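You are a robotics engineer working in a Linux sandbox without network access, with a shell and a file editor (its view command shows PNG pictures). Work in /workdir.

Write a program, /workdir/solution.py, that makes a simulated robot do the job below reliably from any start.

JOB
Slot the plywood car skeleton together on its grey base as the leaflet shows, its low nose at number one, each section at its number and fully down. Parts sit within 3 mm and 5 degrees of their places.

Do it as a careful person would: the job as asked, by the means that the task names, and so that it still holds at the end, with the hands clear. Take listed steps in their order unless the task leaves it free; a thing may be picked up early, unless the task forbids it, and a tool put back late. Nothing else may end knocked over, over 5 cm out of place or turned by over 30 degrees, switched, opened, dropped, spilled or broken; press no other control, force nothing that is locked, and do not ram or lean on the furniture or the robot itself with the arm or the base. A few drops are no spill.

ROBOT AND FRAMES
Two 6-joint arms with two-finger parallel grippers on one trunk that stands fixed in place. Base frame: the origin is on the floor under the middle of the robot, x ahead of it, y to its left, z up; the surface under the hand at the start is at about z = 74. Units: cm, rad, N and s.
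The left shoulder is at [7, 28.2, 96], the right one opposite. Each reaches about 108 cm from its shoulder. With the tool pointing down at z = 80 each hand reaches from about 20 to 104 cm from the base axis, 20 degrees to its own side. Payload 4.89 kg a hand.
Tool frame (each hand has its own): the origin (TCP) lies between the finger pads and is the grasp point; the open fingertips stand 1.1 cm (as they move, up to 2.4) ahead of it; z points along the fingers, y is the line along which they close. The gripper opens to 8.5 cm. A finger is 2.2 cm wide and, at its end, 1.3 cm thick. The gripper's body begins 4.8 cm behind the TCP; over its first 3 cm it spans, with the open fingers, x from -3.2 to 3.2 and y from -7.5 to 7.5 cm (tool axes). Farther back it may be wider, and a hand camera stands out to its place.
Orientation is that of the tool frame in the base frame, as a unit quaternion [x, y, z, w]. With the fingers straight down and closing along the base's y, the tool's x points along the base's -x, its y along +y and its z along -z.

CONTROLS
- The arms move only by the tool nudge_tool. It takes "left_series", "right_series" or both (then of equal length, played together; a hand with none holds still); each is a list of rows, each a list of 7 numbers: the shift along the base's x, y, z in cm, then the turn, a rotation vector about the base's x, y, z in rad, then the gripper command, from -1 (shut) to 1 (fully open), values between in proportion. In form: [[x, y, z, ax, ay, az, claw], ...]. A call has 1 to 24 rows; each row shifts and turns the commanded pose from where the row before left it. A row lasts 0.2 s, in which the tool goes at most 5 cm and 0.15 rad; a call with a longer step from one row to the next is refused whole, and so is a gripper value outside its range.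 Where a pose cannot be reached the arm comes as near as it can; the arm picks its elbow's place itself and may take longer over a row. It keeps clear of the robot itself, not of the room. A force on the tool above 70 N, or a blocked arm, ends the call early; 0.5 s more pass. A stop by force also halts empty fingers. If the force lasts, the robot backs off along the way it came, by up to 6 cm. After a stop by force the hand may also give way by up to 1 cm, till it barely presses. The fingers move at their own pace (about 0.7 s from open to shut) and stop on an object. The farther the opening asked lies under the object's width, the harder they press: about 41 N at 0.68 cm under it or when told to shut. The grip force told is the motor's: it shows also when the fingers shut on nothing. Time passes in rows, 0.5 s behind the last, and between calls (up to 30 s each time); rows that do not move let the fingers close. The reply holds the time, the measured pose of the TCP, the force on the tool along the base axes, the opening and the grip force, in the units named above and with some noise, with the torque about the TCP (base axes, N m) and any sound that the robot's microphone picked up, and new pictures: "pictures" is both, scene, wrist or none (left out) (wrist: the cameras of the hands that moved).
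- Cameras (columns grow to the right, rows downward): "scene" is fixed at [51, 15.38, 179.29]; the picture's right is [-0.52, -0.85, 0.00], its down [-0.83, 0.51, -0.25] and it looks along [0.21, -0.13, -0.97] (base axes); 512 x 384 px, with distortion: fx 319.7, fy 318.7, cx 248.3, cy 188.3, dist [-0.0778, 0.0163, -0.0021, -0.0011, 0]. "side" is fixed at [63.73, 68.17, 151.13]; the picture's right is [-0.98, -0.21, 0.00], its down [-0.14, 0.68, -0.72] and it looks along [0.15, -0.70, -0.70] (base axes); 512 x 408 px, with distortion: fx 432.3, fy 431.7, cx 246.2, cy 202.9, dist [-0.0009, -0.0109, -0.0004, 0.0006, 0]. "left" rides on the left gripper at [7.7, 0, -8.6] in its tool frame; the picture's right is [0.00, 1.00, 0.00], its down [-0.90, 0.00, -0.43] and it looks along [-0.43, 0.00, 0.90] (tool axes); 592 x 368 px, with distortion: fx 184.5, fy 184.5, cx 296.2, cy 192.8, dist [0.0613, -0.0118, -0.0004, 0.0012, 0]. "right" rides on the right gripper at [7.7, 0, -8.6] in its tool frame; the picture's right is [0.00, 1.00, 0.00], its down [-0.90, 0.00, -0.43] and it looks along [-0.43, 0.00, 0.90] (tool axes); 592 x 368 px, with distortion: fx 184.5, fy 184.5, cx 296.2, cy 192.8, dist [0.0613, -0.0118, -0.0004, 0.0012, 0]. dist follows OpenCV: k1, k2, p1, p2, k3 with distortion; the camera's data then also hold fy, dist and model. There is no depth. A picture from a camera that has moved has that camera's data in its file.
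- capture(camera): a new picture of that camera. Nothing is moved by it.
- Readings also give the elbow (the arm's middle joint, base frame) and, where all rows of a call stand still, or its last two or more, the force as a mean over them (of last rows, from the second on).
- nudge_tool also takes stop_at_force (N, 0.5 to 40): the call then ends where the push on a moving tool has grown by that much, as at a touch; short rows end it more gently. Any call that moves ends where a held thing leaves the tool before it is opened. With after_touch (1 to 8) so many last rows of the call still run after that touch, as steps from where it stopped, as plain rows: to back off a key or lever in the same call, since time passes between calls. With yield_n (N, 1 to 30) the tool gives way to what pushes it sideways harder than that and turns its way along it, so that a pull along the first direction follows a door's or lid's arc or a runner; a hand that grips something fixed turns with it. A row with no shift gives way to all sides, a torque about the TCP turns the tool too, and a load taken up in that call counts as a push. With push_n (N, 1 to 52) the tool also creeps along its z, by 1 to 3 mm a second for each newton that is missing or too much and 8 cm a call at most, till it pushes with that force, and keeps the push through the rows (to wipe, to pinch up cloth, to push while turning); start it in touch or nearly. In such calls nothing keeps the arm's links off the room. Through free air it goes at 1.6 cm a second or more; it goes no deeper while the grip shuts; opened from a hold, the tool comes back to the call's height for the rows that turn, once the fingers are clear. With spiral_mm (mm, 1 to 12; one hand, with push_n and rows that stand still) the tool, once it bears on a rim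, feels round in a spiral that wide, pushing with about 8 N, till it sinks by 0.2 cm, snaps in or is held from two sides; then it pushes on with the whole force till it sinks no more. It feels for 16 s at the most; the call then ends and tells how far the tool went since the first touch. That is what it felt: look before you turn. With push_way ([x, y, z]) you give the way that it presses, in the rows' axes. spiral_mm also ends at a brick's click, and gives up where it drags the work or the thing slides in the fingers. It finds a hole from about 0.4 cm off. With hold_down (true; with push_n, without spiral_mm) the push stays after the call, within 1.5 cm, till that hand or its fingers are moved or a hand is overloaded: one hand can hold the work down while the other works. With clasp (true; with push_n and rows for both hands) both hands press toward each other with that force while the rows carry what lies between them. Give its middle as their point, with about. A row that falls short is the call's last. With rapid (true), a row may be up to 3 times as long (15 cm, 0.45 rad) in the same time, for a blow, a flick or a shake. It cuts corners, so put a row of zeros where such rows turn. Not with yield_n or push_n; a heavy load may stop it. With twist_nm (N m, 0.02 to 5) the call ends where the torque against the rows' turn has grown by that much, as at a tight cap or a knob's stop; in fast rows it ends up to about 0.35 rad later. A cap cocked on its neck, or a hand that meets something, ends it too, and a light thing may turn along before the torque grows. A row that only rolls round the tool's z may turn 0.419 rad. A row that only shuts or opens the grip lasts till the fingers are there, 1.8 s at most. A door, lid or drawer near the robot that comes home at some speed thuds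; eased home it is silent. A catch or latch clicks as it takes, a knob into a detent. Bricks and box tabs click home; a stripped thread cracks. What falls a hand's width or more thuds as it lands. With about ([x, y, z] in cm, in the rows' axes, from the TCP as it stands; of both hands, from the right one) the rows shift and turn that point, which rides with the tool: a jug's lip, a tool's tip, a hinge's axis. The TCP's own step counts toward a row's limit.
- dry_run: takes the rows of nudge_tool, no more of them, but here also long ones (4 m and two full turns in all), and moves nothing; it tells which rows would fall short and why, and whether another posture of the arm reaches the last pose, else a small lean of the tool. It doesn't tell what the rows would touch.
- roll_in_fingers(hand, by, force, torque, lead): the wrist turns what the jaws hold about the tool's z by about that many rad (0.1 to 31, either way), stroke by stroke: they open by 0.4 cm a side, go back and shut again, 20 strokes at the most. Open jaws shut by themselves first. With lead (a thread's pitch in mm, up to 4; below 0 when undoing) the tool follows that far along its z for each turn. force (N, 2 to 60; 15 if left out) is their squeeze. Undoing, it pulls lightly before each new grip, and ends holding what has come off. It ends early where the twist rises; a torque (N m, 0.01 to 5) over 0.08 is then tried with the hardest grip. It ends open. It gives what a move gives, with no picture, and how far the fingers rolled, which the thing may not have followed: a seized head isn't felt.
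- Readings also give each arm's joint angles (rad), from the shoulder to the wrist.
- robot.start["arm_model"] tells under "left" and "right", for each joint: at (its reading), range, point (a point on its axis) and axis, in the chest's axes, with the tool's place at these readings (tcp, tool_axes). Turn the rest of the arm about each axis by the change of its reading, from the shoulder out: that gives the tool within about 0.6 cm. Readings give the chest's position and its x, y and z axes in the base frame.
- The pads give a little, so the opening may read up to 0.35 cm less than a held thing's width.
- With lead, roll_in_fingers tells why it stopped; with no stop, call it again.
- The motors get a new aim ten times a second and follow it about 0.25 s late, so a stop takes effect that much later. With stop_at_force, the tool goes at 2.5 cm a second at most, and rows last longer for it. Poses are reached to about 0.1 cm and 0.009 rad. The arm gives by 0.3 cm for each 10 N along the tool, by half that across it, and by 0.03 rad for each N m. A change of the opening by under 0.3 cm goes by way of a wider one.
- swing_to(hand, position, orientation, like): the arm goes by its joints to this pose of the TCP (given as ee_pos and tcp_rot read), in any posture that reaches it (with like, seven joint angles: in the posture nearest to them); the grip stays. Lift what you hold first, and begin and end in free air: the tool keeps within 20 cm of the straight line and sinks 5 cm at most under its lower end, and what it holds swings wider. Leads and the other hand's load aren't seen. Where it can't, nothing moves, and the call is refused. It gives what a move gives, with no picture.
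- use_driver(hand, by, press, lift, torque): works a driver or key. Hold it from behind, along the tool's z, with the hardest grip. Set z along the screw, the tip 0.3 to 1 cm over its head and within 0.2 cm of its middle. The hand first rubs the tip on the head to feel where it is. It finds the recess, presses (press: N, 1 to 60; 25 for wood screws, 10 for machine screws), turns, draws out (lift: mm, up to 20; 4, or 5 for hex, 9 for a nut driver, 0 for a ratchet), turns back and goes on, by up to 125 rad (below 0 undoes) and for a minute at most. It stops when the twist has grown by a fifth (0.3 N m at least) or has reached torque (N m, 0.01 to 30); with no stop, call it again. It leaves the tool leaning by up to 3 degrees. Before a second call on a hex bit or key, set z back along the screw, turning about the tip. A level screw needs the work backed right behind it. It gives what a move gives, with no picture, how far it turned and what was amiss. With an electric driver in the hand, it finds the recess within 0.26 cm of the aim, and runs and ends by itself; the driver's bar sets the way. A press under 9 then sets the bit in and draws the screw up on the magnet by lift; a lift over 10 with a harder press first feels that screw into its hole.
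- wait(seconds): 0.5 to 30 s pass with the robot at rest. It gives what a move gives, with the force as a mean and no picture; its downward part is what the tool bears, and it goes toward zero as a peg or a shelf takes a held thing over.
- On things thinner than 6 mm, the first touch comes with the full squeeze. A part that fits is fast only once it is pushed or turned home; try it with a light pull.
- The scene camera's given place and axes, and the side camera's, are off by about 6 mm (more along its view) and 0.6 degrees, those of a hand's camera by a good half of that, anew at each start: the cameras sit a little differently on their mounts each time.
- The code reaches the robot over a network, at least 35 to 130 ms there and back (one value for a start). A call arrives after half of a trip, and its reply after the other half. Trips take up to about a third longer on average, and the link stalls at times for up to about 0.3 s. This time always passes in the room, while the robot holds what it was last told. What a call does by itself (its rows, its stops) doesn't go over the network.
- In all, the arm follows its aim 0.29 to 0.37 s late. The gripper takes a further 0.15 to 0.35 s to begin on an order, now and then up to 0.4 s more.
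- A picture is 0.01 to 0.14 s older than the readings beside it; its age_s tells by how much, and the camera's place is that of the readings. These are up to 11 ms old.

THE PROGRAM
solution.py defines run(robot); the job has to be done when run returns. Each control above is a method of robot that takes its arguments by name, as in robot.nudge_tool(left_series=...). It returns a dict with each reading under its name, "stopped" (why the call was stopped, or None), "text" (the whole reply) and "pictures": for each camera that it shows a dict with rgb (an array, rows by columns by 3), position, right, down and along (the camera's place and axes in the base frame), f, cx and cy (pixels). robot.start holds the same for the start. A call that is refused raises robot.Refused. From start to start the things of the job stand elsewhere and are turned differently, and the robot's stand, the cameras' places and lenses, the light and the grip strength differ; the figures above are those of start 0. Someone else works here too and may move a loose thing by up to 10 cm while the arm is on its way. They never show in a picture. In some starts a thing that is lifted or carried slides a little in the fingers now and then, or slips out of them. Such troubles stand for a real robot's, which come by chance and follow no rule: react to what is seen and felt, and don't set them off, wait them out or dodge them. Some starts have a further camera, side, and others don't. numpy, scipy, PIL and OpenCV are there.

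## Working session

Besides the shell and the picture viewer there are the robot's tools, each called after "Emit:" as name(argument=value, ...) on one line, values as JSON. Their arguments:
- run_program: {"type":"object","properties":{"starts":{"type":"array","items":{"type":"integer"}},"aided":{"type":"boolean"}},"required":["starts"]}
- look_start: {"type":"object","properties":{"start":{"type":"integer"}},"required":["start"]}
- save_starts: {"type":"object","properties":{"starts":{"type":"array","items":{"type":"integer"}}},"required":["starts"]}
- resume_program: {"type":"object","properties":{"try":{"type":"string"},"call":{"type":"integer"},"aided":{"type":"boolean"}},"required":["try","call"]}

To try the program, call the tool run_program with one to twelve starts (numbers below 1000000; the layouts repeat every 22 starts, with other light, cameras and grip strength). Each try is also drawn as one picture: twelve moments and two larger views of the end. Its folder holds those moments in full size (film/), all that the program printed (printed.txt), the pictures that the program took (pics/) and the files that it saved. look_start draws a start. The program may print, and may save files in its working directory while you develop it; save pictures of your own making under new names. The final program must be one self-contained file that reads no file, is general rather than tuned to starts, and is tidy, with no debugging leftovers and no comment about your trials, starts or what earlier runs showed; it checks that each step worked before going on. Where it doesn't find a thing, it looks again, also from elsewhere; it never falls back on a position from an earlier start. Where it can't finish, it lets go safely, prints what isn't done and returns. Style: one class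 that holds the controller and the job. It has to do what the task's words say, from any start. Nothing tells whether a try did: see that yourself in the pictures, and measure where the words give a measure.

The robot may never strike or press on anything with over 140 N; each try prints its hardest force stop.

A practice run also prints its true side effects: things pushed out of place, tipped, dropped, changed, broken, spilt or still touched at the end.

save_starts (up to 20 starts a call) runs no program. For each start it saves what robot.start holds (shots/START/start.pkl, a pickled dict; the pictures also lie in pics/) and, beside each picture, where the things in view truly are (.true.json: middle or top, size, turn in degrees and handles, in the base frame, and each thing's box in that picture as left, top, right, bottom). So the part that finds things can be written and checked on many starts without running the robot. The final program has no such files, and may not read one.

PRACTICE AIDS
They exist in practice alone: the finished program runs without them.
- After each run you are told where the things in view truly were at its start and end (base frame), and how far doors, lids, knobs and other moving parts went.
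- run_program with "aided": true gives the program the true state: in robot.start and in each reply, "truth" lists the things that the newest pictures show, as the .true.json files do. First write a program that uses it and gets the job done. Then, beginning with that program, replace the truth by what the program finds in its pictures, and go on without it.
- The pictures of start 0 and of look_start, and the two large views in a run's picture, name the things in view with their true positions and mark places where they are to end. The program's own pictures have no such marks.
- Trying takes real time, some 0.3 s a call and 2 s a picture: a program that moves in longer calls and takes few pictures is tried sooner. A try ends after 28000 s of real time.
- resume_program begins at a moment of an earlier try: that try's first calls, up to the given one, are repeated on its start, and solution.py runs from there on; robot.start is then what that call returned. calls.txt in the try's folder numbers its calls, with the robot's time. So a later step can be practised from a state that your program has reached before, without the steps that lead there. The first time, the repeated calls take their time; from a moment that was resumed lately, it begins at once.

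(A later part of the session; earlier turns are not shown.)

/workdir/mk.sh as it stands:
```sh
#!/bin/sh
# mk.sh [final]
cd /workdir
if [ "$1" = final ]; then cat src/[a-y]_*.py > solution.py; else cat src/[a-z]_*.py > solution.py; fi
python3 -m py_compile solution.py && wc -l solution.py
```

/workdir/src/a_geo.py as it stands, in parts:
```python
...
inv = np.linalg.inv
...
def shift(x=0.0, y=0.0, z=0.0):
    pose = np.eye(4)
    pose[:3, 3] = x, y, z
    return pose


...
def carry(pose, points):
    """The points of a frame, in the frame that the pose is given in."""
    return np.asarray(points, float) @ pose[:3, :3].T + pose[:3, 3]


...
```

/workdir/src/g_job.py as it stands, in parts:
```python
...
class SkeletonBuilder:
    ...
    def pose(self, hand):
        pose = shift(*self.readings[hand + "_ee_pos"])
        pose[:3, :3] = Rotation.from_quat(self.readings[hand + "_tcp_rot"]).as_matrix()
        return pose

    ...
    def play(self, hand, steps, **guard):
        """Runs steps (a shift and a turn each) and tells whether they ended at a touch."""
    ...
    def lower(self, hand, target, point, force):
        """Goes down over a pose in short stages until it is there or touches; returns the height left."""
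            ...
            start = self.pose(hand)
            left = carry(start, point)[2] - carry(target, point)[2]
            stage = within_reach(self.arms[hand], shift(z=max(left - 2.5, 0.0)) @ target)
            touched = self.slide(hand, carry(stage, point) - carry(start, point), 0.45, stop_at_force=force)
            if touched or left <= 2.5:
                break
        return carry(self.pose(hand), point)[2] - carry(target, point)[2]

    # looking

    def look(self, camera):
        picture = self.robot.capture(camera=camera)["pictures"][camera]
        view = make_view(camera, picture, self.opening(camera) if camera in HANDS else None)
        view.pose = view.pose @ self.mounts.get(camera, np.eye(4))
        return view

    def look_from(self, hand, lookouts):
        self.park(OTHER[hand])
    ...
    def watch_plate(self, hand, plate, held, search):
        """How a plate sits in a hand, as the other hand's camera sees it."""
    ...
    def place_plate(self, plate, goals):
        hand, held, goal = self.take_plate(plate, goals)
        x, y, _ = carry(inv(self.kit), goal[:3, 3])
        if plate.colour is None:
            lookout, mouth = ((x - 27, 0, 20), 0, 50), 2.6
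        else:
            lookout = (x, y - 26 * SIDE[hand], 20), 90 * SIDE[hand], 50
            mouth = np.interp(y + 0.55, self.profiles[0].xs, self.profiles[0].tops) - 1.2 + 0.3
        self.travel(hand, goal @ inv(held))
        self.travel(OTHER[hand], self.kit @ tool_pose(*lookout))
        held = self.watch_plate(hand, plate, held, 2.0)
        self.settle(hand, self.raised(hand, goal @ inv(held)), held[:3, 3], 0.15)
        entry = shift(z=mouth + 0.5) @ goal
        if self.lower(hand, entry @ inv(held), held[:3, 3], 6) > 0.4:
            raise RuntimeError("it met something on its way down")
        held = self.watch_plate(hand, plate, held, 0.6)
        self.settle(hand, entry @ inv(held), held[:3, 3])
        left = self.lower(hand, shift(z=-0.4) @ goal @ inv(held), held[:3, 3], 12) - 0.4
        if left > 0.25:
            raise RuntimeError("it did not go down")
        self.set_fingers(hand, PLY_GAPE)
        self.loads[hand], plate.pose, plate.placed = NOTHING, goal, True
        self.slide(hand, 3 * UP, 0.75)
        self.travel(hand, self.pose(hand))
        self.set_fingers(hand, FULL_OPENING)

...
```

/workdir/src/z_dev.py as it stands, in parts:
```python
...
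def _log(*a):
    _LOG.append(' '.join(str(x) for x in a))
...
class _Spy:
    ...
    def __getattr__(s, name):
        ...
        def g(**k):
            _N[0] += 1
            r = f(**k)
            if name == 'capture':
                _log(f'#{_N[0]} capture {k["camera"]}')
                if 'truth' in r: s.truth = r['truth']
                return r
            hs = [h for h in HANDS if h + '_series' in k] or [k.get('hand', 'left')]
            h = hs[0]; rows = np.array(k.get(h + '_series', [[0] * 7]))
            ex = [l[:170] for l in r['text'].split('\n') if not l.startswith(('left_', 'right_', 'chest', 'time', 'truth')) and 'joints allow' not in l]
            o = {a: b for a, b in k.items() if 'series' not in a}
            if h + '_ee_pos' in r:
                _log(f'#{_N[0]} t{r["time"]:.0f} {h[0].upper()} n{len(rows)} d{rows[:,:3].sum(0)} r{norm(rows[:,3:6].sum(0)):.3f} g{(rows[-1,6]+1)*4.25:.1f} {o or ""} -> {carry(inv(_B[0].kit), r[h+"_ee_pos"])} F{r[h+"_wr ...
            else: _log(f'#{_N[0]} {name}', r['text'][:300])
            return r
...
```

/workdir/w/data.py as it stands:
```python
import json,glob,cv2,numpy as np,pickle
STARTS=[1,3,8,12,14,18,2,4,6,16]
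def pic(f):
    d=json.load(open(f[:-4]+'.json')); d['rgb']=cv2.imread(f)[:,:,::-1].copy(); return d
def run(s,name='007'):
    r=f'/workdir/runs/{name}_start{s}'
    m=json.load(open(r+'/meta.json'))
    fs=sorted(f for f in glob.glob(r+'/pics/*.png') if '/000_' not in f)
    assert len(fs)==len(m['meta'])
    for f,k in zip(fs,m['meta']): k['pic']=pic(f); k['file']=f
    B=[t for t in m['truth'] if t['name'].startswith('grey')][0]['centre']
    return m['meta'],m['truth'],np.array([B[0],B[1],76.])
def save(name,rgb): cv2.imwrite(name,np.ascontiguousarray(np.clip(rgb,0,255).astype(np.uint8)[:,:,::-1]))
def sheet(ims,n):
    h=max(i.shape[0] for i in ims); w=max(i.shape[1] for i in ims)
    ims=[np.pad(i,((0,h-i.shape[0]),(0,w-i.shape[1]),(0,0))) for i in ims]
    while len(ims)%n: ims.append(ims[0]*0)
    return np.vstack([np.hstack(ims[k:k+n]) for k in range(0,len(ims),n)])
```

View /workdir/w/a.png

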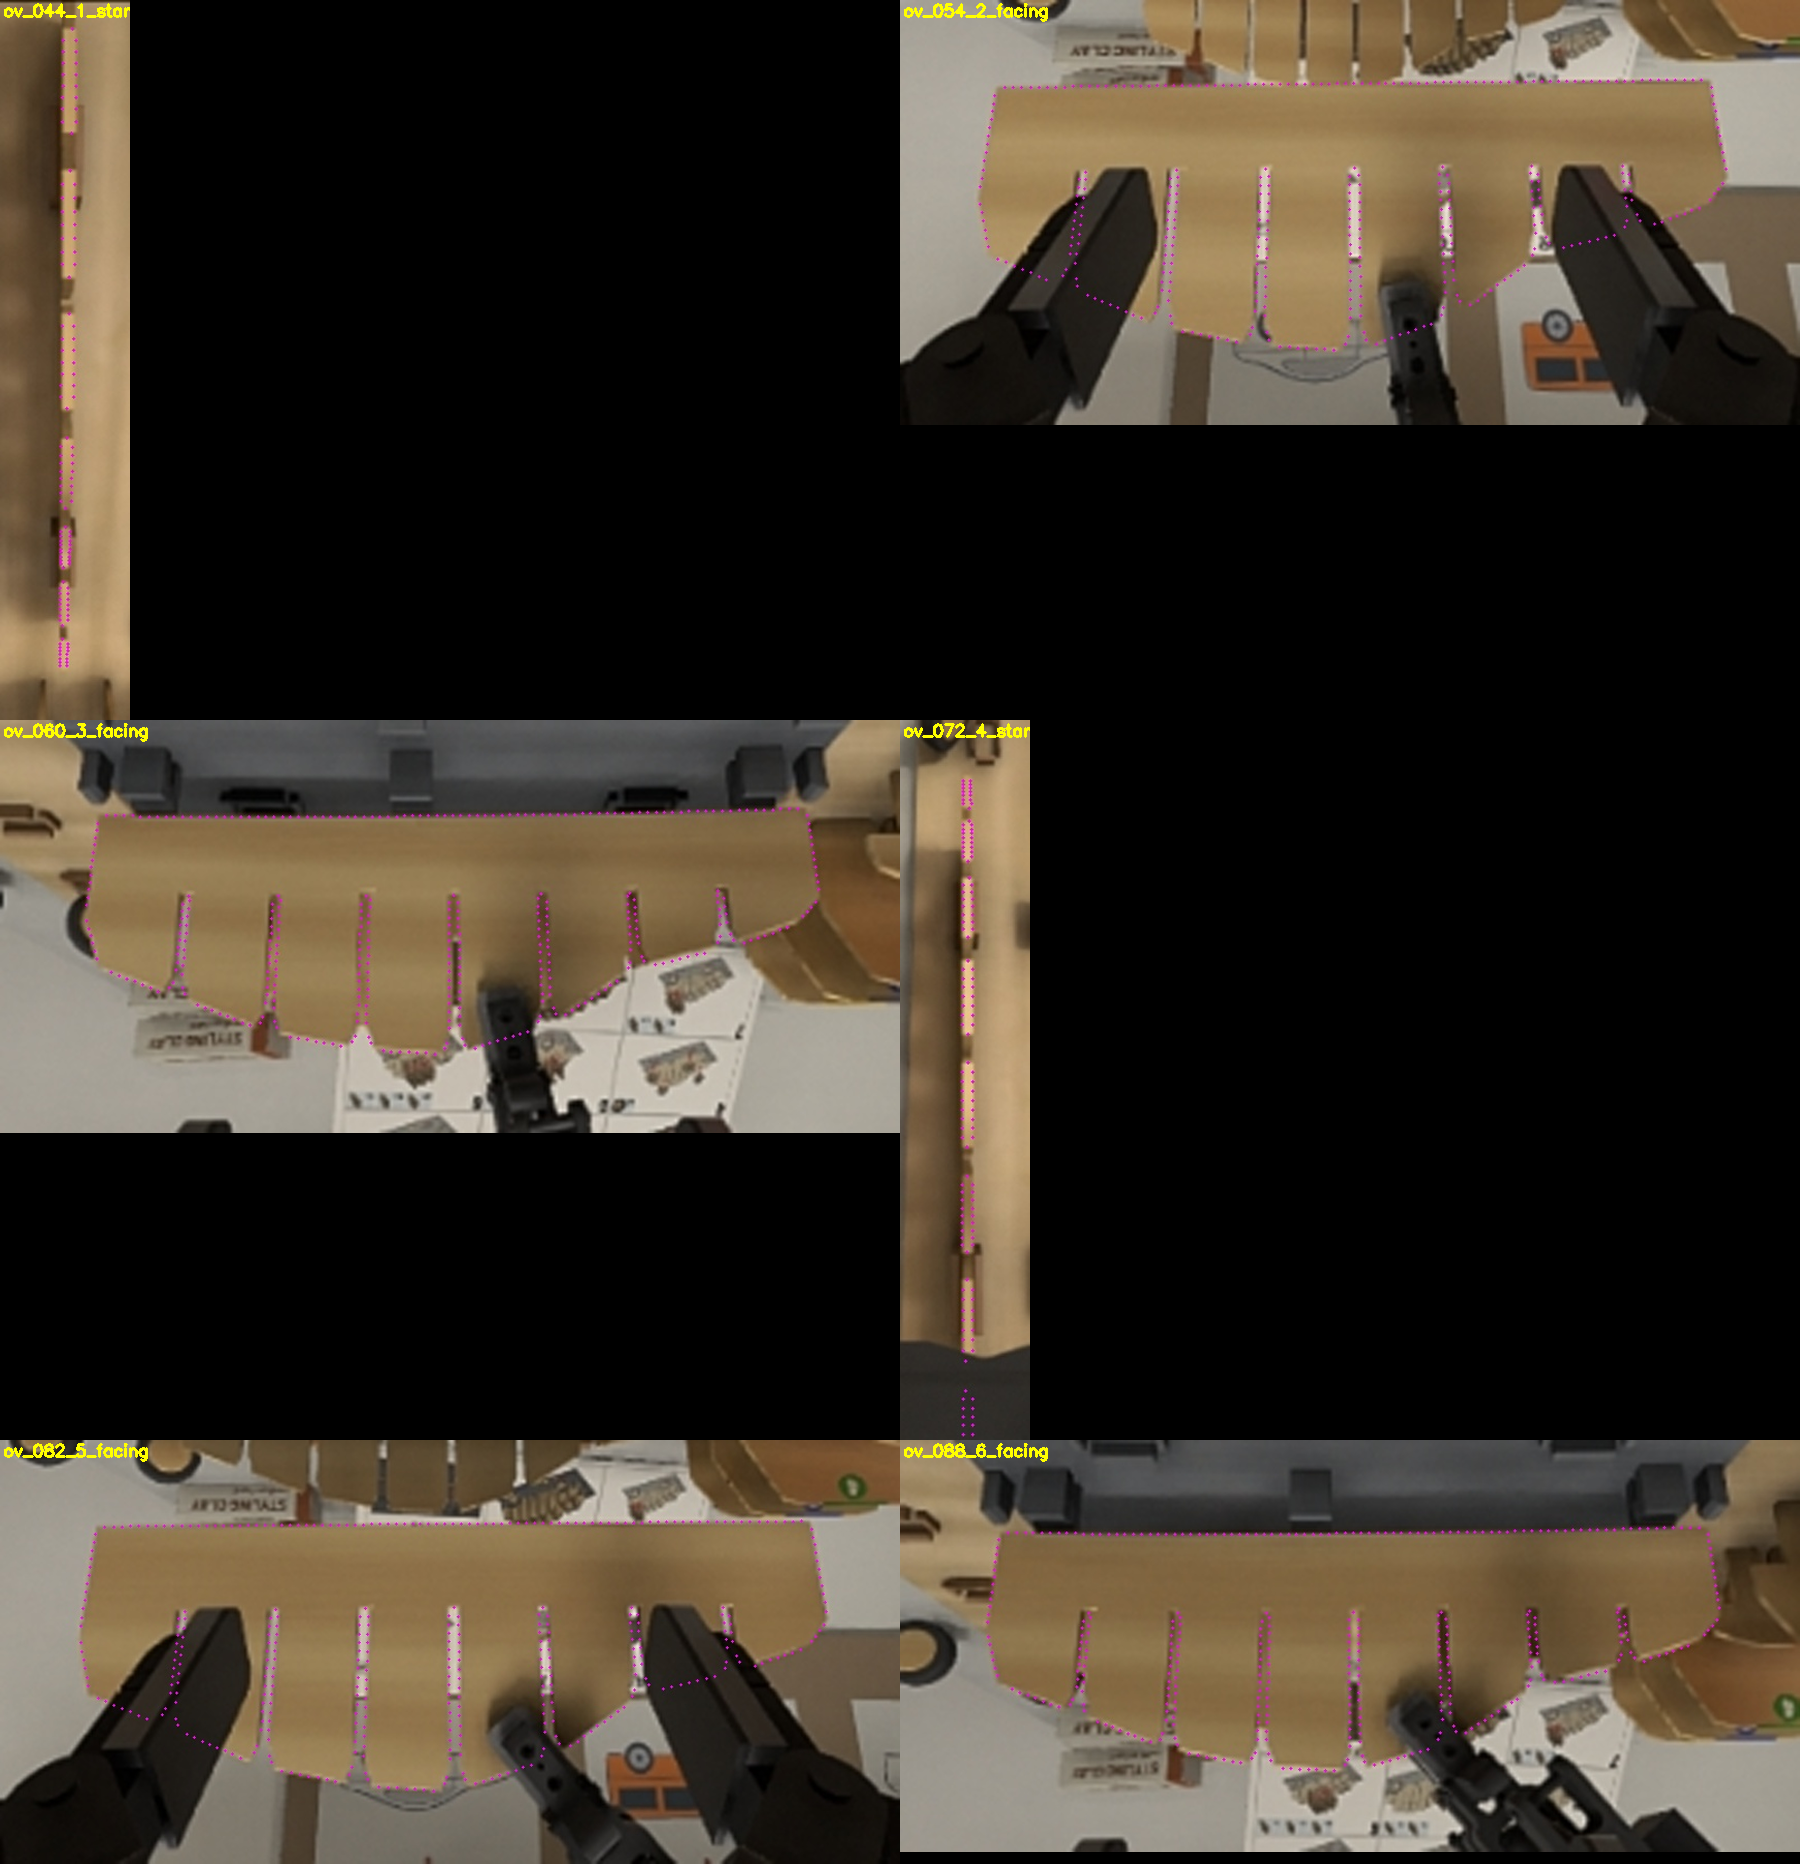

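```bash
cd /workdir && ls runs/008_start0/film runs/008_start0/pics | tr '\n' ' '; cd w; python3 -c "
from data import *
import glob
fs=sorted(glob.glob('../runs/008_start0/pics/*_right.png'))
a=cv2.imread(fs[-1])[:,:,::-1]; b=cv2.imread(fs[-3])[:,:,::-1]
l=sorted(glob.glob('../runs/008_start0/pics/*_left.png'))
c=cv2.imread(l[3])[:,:,::-1]; d=cv2.imread(l[2])[:,:,::-1]; e=cv2.imread(l[5])[:,:,::-1]
def z(i,x0,y0,x1,y1): 
    i=i[y0:y1,x0:x1].astype(float); i=255*(i/255)**.6
    return cv2.resize(i,(600,600*(y1-y0)//(x1-x0)),interpolation=cv2.INTER_CUBIC)
save('a.png',sheet([z(a,130,20,230,100),z(a,380,20,480,100),z(b,380,20,480,100),z(c,380,110,480,190),z(d,270,0,390,96),z(e,380,120,460,184)],3))
"
```

```text
runs/008_start0/film: 00_0s.png 01_7s.png 02_22s.png 03_44s.png 04_62s.png 05_78s.png 06_93s.png 07_113s.png 08_129s.png 09_158s.png 10_181s.png 11_194s.png  runs/008_start0/pics: 000_left.json 000_left.png 000_right.json 000_right.png 000_scene.json 000_scene.png 000_side.json 000_side.png 004_scene.json 004_scene.png 008_left.json 008_left.png 010_left.json 010_left.png 013_left.json 013_left.png 015_left.json 015_left.png 019_left.json 019_left.png 025_right.json 025_right.png 027_right.json 027_right.png 030_right.json 030_right.png 032_right.json 032_right.png 036_right.json 036_right.png 038_right.json 038_right.png 041_right.json 041_right.png 043_right.json 043_right.png 046_right.json 046_right.png 050_left.json 050_left.png 053_left.json 053_left.png 057_left.json 057_left.png 070_right.json 070_right.png 077_right.json 077_right.png 091_left.json 091_left.png 103_right.json 103_right.png 109_right.json 109_right.png 
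```

View /workdir/w/a.png

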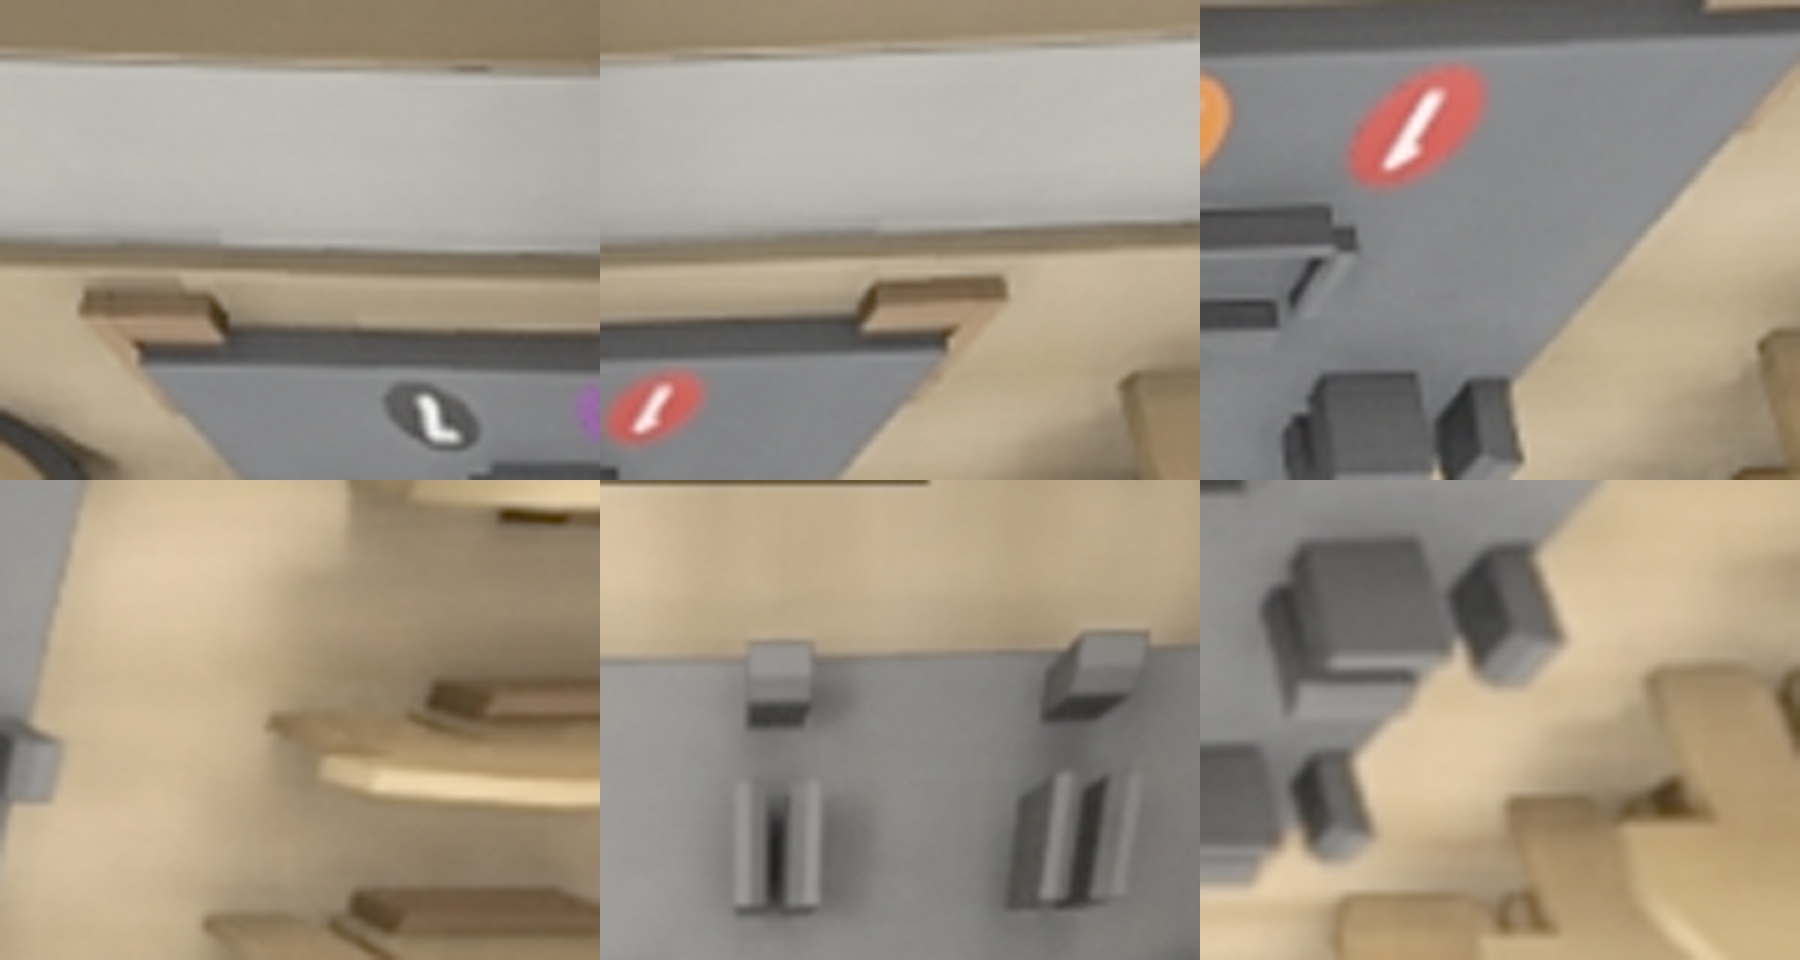

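```bash
cd /workdir && cat w/motion.py | head -50; python3 - <<'EOF'
import re,numpy as np
np.set_printoptions(precision=2,suppress=True,linewidth=200)
L=open('runs/008_start0/log.txt').read().split('\n')
for H in 'L':
    prev=None; cum=np.zeros(3)
    for l in L:
        m=re.match(r'#(\d+) t\d+ (\w) n(\d+) d\[(.*?)\] r([\d.]+).*-> \[(.*?)\]',l)
        if not m or m[2]!=H or int(m[1])<37: continue
        d=np.array(m[4].split(),float); p=np.array(m[6].split(),float)
        if prev is not None: e=p-prev-d; cum+=e; print(m[1],m[3],d,m[5],'err',e,'cum',cum)
        prev=p
EOF
```

```text
import numpy as np, cv2, json, pickle
from scipy.spatial.transform import Rotation as Rot
DOWN=Rot.from_quat([0,1,0,0])
CAMP=np.array([7.7,0,-8.6]); CAMR=np.array([[0,1,0],[-0.903,0,-0.43],[-0.43,0,0.903]])
def yawR(deg,pitch=0,roll=0): return Rot.from_euler('z',deg,degrees=True)*Rot.from_euler('y',-pitch,degrees=True)*Rot.from_euler('x',roll,degrees=True)*DOWN
class M:
    def __init__(s,robot):
        s.r=robot; s.last=robot.start; s.grip={'left':1.,'right':1.}; s.n=0
        s.cmd={h:s.pose(h) for h in('left','right')}
    def pose(s,h): return np.array(s.last[h+'_ee_pos'],float),Rot.from_quat(s.last[h+'_tcp_rot'])
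    def go(s,h,p,R=None,g=None,step=4.0,turn=0.14,hold=0,quiet=False,**kw):
        p0,R0=s.cmd[h]; p=np.array(p,float)
        if R is None: R=R0
        if g is not None: s.grip[h]=g
        d=p-p0; w=(R*R0.inv()).as_rotvec()
        n=int(max(1,np.ceil(np.linalg.norm(d)/step),np.ceil(np.linalg.norm(w)/turn)))
        rows=[list(map(float,[*(d/n),*(w/n),s.grip[h]]))]*n+[[0,0,0,0,0,0,s.grip[h]]]*hold
        s.cmd[h]=(p,R)
        while rows:
            s.last=s.r.nudge_tool(**{h+'_series':rows[:24]},**kw); rows=rows[24:]
            if s.last['stopped'] or 'out of reach' in s.last['text']:
                (quiet or print('STOPPED',str(s.last['stopped'])[:90],[l[:150] for l in s.last['text'].split('\n') if 'reach' in l])); s.cmd[h]=s.pose(h); break
        q,Q=s.pose(h)
        if not quiet: print(h[0],s.last['time'],np.round(p,2),'e',np.round(q-p,2),np.round((Q*R.inv()).as_rotvec()*1000).astype(int),'F',s.last[h+'_wrist_force'],'op',s.last[h+'_opening'])
        return s.last
    def snap(s,cam,name=None):
        r=s.r.capture(camera=cam); d=r['pictures'][cam]
        s.n+=1; name=name or f'{s.n:02d}_{cam}'
        pickle.dump((d,{k:v for k,v in s.last.items() if k!='pictures'}),open(name+'.pkl','wb'))
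        return d
    def look(s,h,campos,R,g=None):
        s.go(h,np.array(campos)-R.apply(CAMP),R,g,hold=2); return s.snap(h)
40 21 [ 3.9   3.48 -3.21] 1.575 err [-0.07 -0.04  0.03] cum [-0.07 -0.04  0.03]
42 24 [  5.71 -20.74   0.06] 2.194 err [ 0.1   0.11 -0.06] cum [ 0.03  0.07 -0.03]
43 11 [ 2.48 -9.02 -0.74] 0.954 err [-0.12  0.02 -0.06] cum [-0.09  0.09 -0.09]
45 1 [0. 0. 0.] 0.000 err [0.   0.   0.05] cum [-0.09  0.09 -0.04]
46 2 [ 0.   -0.22  1.4 ] 0.000 err [ 0.04 -0.13 -0.02] cum [-0.05 -0.04 -0.06]
47 6 [-0.04  0.13 -2.5 ] 0.000 err [0.12 0.02 0.01] cum [ 0.07 -0.02 -0.05]
48 6 [-0.12 -0.02 -2.5 ] 0.000 err [-0.08  0.09 -0.07] cum [-0.01  0.07 -0.12]
49 3 [ 0.08 -0.09 -1.19] 0.000 err [ 0.02 -0.1   0.09] cum [ 0.01 -0.03 -0.03]
50 1 [0. 0. 0.] 0.000 err [-0.01  0.    0.01] cum [-0.   -0.03 -0.02]
51 5 [0. 0. 3.] 0.000 err [ 0.    0.12 -0.05] cum [-0.    0.09 -0.07]
52 12 [-11.1   -0.07  12.05] 0.003 err [ 0.   -0.01  0.01] cum [-0.    0.08 -0.06]
55 6 [-0.03  0.01 -2.5 ] 0.000 err [ 0.01 -0.09 -0.04] cum [ 0.01 -0.01 -0.1 ]
56 6 [ 0.02  0.11 -2.5 ] 0.000 err [ 0.02  0.11 -0.13] cum [ 0.03  0.1  -0.23]
57 6 [-0.02 -0.11 -2.5 ] 0.000 err [0.03 0.01 0.  ] cum [ 0.06  0.11 -0.23]
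58 6 [-0.03 -0.01 -2.5 ] 0.000 err [-0.01  0.01  0.01] cum [ 0.05  0.12 -0.22]
59 2 [ 0.01 -0.01 -0.57] 0.000 err [ 0.02 -0.04  0.01] cum [ 0.07  0.08 -0.21]
61 2 [-0.02 -0.02  0.  ] 0.008 err [-0.03 -0.09 -0.01] cum [ 0.04 -0.01 -0.22]
62 1 [0.   0.09 0.01] 0.000 err [0.01 0.11 0.01] cum [ 0.05  0.1  -0.21]
63 1 [-0.01 -0.11 -0.01] 0.000 err [ 0.03 -0.05 -0.04] cum [ 0.08  0.05 -0.25]
64 6 [-0.03  0.05 -2.5 ] 0.000 err [0.01 0.01 0.08] cum [ 0.09  0.06 -0.17]
65 3 [ 0.04  0.   -1.04] 0.000 err [-0.   -0.03  0.44] cum [0.09 0.03 0.27]
66 1 [0. 0. 0.] 0.000 err [-0.01 -0.01  0.  ] cum [0.08 0.02 0.27]
67 5 [0. 0. 3.] 0.000 err [-0.04  0.12 -0.54] cum [ 0.04  0.14 -0.27]
68 4 [0.   0.   2.49] 0.000 err [-0.05  0.05 -0.  ] cum [-0.01  0.19 -0.27]
69 1 [0. 0. 0.] 0.000 err [0.01 0.01 0.  ] cum [ 0.    0.2  -0.27]
71 8 [16.62  1.17 -1.06] 0.527 err [-0.07 -0.09  0.05] cum [-0.07  0.11 -0.22]
73 1 [0. 0. 0.] 0.000 err [0.01 0.   0.02] cum [-0.06  0.11 -0.2 ]
74 1 [ 0.12 -0.01  0.97] 0.000 err [ 0.07  0.06 -0.1 ] cum [ 0.01  0.17 -0.3 ]
75 6 [-0.08 -0.06 -2.5 ] 0.000 err [ 0.13 -0.05  0.02] cum [ 0.14  0.12 -0.28]
76 6 [-0.13  0.05 -2.5 ] 0.000 err [ 0.08 -0.03  0.02] cum [ 0.22  0.09 -0.26]
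77 4 [-0.07  0.03 -1.73] 0.000 err [-0.01 -0.02 -0.06] cum [ 0.21  0.07 -0.32]
78 1 [0. 0. 0.] 0.000 err [-0.01 -0.01  0.  ] cum [ 0.2   0.06 -0.32]
79 5 [0. 0. 3.] 0.000 err [-0.01  0.03 -0.03] cum [ 0.19  0.09 -0.35]
80 16 [-22.58   0.02  12.03] 0.004 err [0.04 0.03 0.01] cum [ 0.23  0.12 -0.34]
83 6 [-0.04 -0.04 -2.5 ] 0.000 err [-0.09 -0.    0.03] cum [ 0.14  0.12 -0.31]
84 6 [ 0.1   0.01 -2.5 ] 0.000 err [-0.03  0.03  0.05] cum [ 0.11  0.15 -0.26]
85 6 [ 0.03 -0.03 -2.5 ] 0.000 err [ 0.01 -0.04 -0.01] cum [ 0.12  0.11 -0.27]
86 6 [-0.01  0.04 -2.5 ] 0.000 err [ 0.09  0.05 -0.08] cum [ 0.21  0.16 -0.35]
87 2 [-0.09 -0.05 -0.72] 0.000 err [-0.03 -0.03 -0.06] cum [ 0.18  0.13 -0.41]
89 1 [0.03 0.07 0.02] 0.000 err [ 0.02  0.02 -0.02] cum [ 0.2   0.15 -0.43]
90 6 [-0.02 -0.02 -2.5 ] 0.000 err [-0.05  0.02  0.95] cum [0.15 0.17 0.52]
```

```bash
cd /workdir && python3 - <<'EOF'
p='src/g_job.py'; s=open(p).read()
s=s.replace('''    # looking
''','''    def wrench(self, hand, point):
        """The force on a hand (N), and the torque about a point of its tool frame (N cm)."""
        force = np.array(self.readings[hand + "_wrist_force"])
        lever = self.pose(hand)[:3, :3] @ point
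        return force, 100 * np.array(self.readings[hand + "_ft_torque"]) - np.cross(lever, force)

    def feel_down(self, hand, held, goal, height):
        """Eases a held plate down to a height over its goal, giving way to what it meets; returns the height left."""
        foot, way = held[:3, 3], np.zeros(3)
        for _ in range(40):
            self.play(hand, [np.append(way, np.zeros(3))] + 3 * [np.zeros(6)])
            force, torque = self.wrench(hand, foot)
            left = carry(self.pose(hand), foot)[2] - goal[2, 3] - height
            _log('      feel', round(left + height, 2), force, torque, (inv(goal) @ self.pose(hand) @ held)[:3, 3])
            if left < 0.05 or force[2] > 12:
                break
            way = np.clip(0.03 * np.sign(force) * np.maximum(np.abs(force) - 1, 0), -0.12, 0.12)
            tipping = torque @ goal[:3, 1]
            if abs(tipping) > 25:
                way += 0.08 * np.sign(tipping) * goal[:3, 0]
            way[2] = 0.0 if abs(tipping) > 50 else -0.25
        return left

    # looking
''')
s=s.replace('''        left = self.lower(hand, shift(z=-0.4) @ goal @ inv(held), held[:3, 3], 12) - 0.4
''','''        left = self.feel_down(hand, held, goal, 0.0)
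        held = self.watch_plate(hand, plate, held, 0.6) if False else held
''')
open(p,'w').write(s)
p='src/z_dev.py'; s=open(p).read()
s=s.replace('''F{r[h+"_wrist_force"]} o''','''F{r[h+"_wrist_force"]} T{r[h+"_ft_torque"]} o''')
open(p,'w').write(s)
EOF
./mk.sh
```

```text
1168 solution.py
```

Emit:
run_program(starts=[0,3])

```text
start 0: the program ran to its end; ended at 349 s after 166 calls; force stops 0; side effects: none; picture: runs/009_start0/film.png
truly, at the start (base frame, cm): wooden wheel disc middle [65.5, -23.4, 77.5], turned -131.0 degrees; wooden wheel disc middle [75.5, -35.8, 74.7], turned 178.0 degrees; wooden wheel disc middle [93.9, -26.0, 77.5], turned 57.0 degrees; wooden wheel disc middle [91.1, -35.2, 76.7], turned 86.0 degrees; plywood side profile middle [87.1, 0.5, 80.7], turned -90.0 degrees; plywood side profile middle [92.6, 0.5, 80.7], turned -90.0 degrees; plywood section middle [69.7, 29.5, 77.6], turned -90.0 degrees; plywood section middle [79.1, 29.5, 78.1], turned -90.0 degrees; plywood section middle [93.2, 29.5, 79.4], turned -90.0 degrees; plywood section middle [83.8, 29.5, 80.1], turned -90.0 degrees; plywood section middle [88.5, 29.5, 79.9], turned -90.0 degrees; plywood section middle [74.4, 29.5, 79.5], turned -90.0 degrees; plywood section middle [65.0, 29.5, 78.7], turned -90.0 degrees; grey skeleton base middle [72.0, 0.5, 76.7], turned -90.0 degrees; skeleton project board middle [79.1, 4.0, 75.7], turned -90.0 degrees
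truly, at the end (base frame, cm): wooden wheel disc middle [79.4, 11.0, 78.7], turned -90.0 degrees; wooden wheel disc middle [75.5, -35.8, 74.7], turned 178.0 degrees; wooden wheel disc middle [93.9, -26.0, 77.5], turned 57.0 degrees; wooden wheel disc middle [91.1, -35.2, 76.7], turned 86.0 degrees; plywood side profile middle [75.9, 0.5, 81.9], turned -90.0 degrees; plywood side profile middle [70.0, 0.5, 81.9], turned -90.0 degrees; plywood section middle [69.7, 29.5, 77.6], turned -90.0 degrees; plywood section middle [79.1, 29.5, 78.1], turned -90.0 degrees; plywood section middle [93.2, 29.5, 79.4], turned -90.0 degrees; plywood section middle [83.8, 29.5, 80.1], turned -90.0 degrees; plywood section middle [88.5, 29.5, 79.9], turned -90.0 degrees; plywood section middle [74.4, 29.5, 79.5], turned -90.0 degrees; plywood section middle [65.0, 29.5, 78.7], turned -90.0 degrees
Traceback (most recent call last):
  File "solution.py", line 1162, in run
    try: b.build()
         ~~~~~~~^^
  File "solution.py", line 1083, in build
    self.place_wheel(pocket)
    ~~~~~~~~~~~~~~~~^^^^^^^^
  File "solution.py", line 1154, in g
    try: return f(self, *a, **k)
                ~^^^^^^^^^^^^^^^
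  File "solution.py", line 1045, in place_wheel
    wheel = self.sight_wheel(hand, wheel, 1.0)
  File "solution.py", line 1032, in sight_wheel
    raise RuntimeError("the wheel was not where it had been")
RuntimeError: the wheel was not where it had been

calls | 166 | time | 348.8 | !! place_wheel RuntimeError('the wheel was not where it had been')

start 3: the program ran to its end; ended at 388 s after 182 calls; force stops 0; side effects: bk wheel3 is still touched; picture: runs/009_start3/film.png
truly, at the start (base frame, cm): wooden wheel disc middle [64.4, -44.8, 76.7], turned 24.0 degrees; wooden wheel disc middle [94.3, -33.0, 77.5], turned -99.0 degrees; wooden wheel disc middle [100.5, -11.3, 76.7], turned -120.0 degrees; wooden wheel disc middle [78.0, -32.2, 77.5], turned -151.0 degrees; plywood side profile middle [87.1, -9.5, 80.7], turned -90.0 degrees; plywood side profile middle [92.6, -9.5, 80.7], turned -90.0 degrees; plywood section middle [69.7, 19.5, 77.6], turned -90.0 degrees; plywood section middle [79.1, 19.5, 78.1], turned -90.0 degrees; plywood section middle [93.2, 19.5, 79.4], turned -90.0 degrees; plywood section middle [83.8, 19.5, 80.1], turned -90.0 degrees; plywood section middle [88.5, 19.5, 79.9], turned -90.0 degrees; plywood section middle [74.4, 19.5, 79.5], turned -90.0 degrees; plywood section middle [65.0, 19.5, 78.7], turned -90.0 degrees; grey skeleton base middle [72.0, -9.5, 76.7], turned -90.0 degrees; skeleton project board middle [79.1, -6.0, 75.7], turned -90.0 degrees
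truly, at the end (base frame, cm): wooden wheel disc middle [79.3, 0.9, 78.7], turned 90.0 degrees; wooden wheel disc middle [94.3, -33.0, 77.5], turned -99.0 degrees; wooden wheel disc middle [100.5, -11.3, 76.7], turned -120.0 degrees; wooden wheel disc middle [79.4, -20.2, 79.4], turned -90.0 degrees; plywood side profile middle [75.9, -9.6, 81.9], turned -90.0 degrees; plywood side profile middle [69.9, -9.6, 81.9], turned -90.0 degrees; plywood section middle [69.7, 19.5, 77.6], turned -90.0 degrees; plywood section middle [79.1, 19.5, 78.1], turned -90.0 degrees; plywood section middle [93.2, 19.5, 79.4], turned -90.0 degrees; plywood section middle [83.8, 19.5, 80.1], turned -90.0 degrees; plywood section middle [88.5, 19.5, 79.9], turned -90.0 degrees; plywood section middle [74.4, 19.5, 79.5], turned -90.0 degrees; plywood section middle [65.0, 19.5, 78.7], turned -90.0 degrees; grey skeleton base middle [72.0, -9.5, 76.7], turned -90.0 degrees; skeleton project board middle [79.1, -6.0, 75.7], turned -90.0 degrees; car skeleton leaflet middle [115.5, -1.5, 87.3], turned -88.0 degrees
Traceback (most recent call last):
  File "solution.py", line 1162, in run
    try: b.build()
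         ~~~~~~~^^
  File "solution.py", line 1083, in build
    self.place_wheel(pocket)
    ~~~~~~~~~~~~~~~~^^^^^^^^
  File "solution.py", line 1154, in g
    try: return f(self, *a, **k)
                ~^^^^^^^^^^^^^^^
  File "solution.py", line 1069, in place_wheel
    raise RuntimeError("the wheel did not go down")
RuntimeError: the wheel did not go down

calls | 182 | time | 387.6 | !! place_wheel RuntimeError('the wheel did not go down')
```

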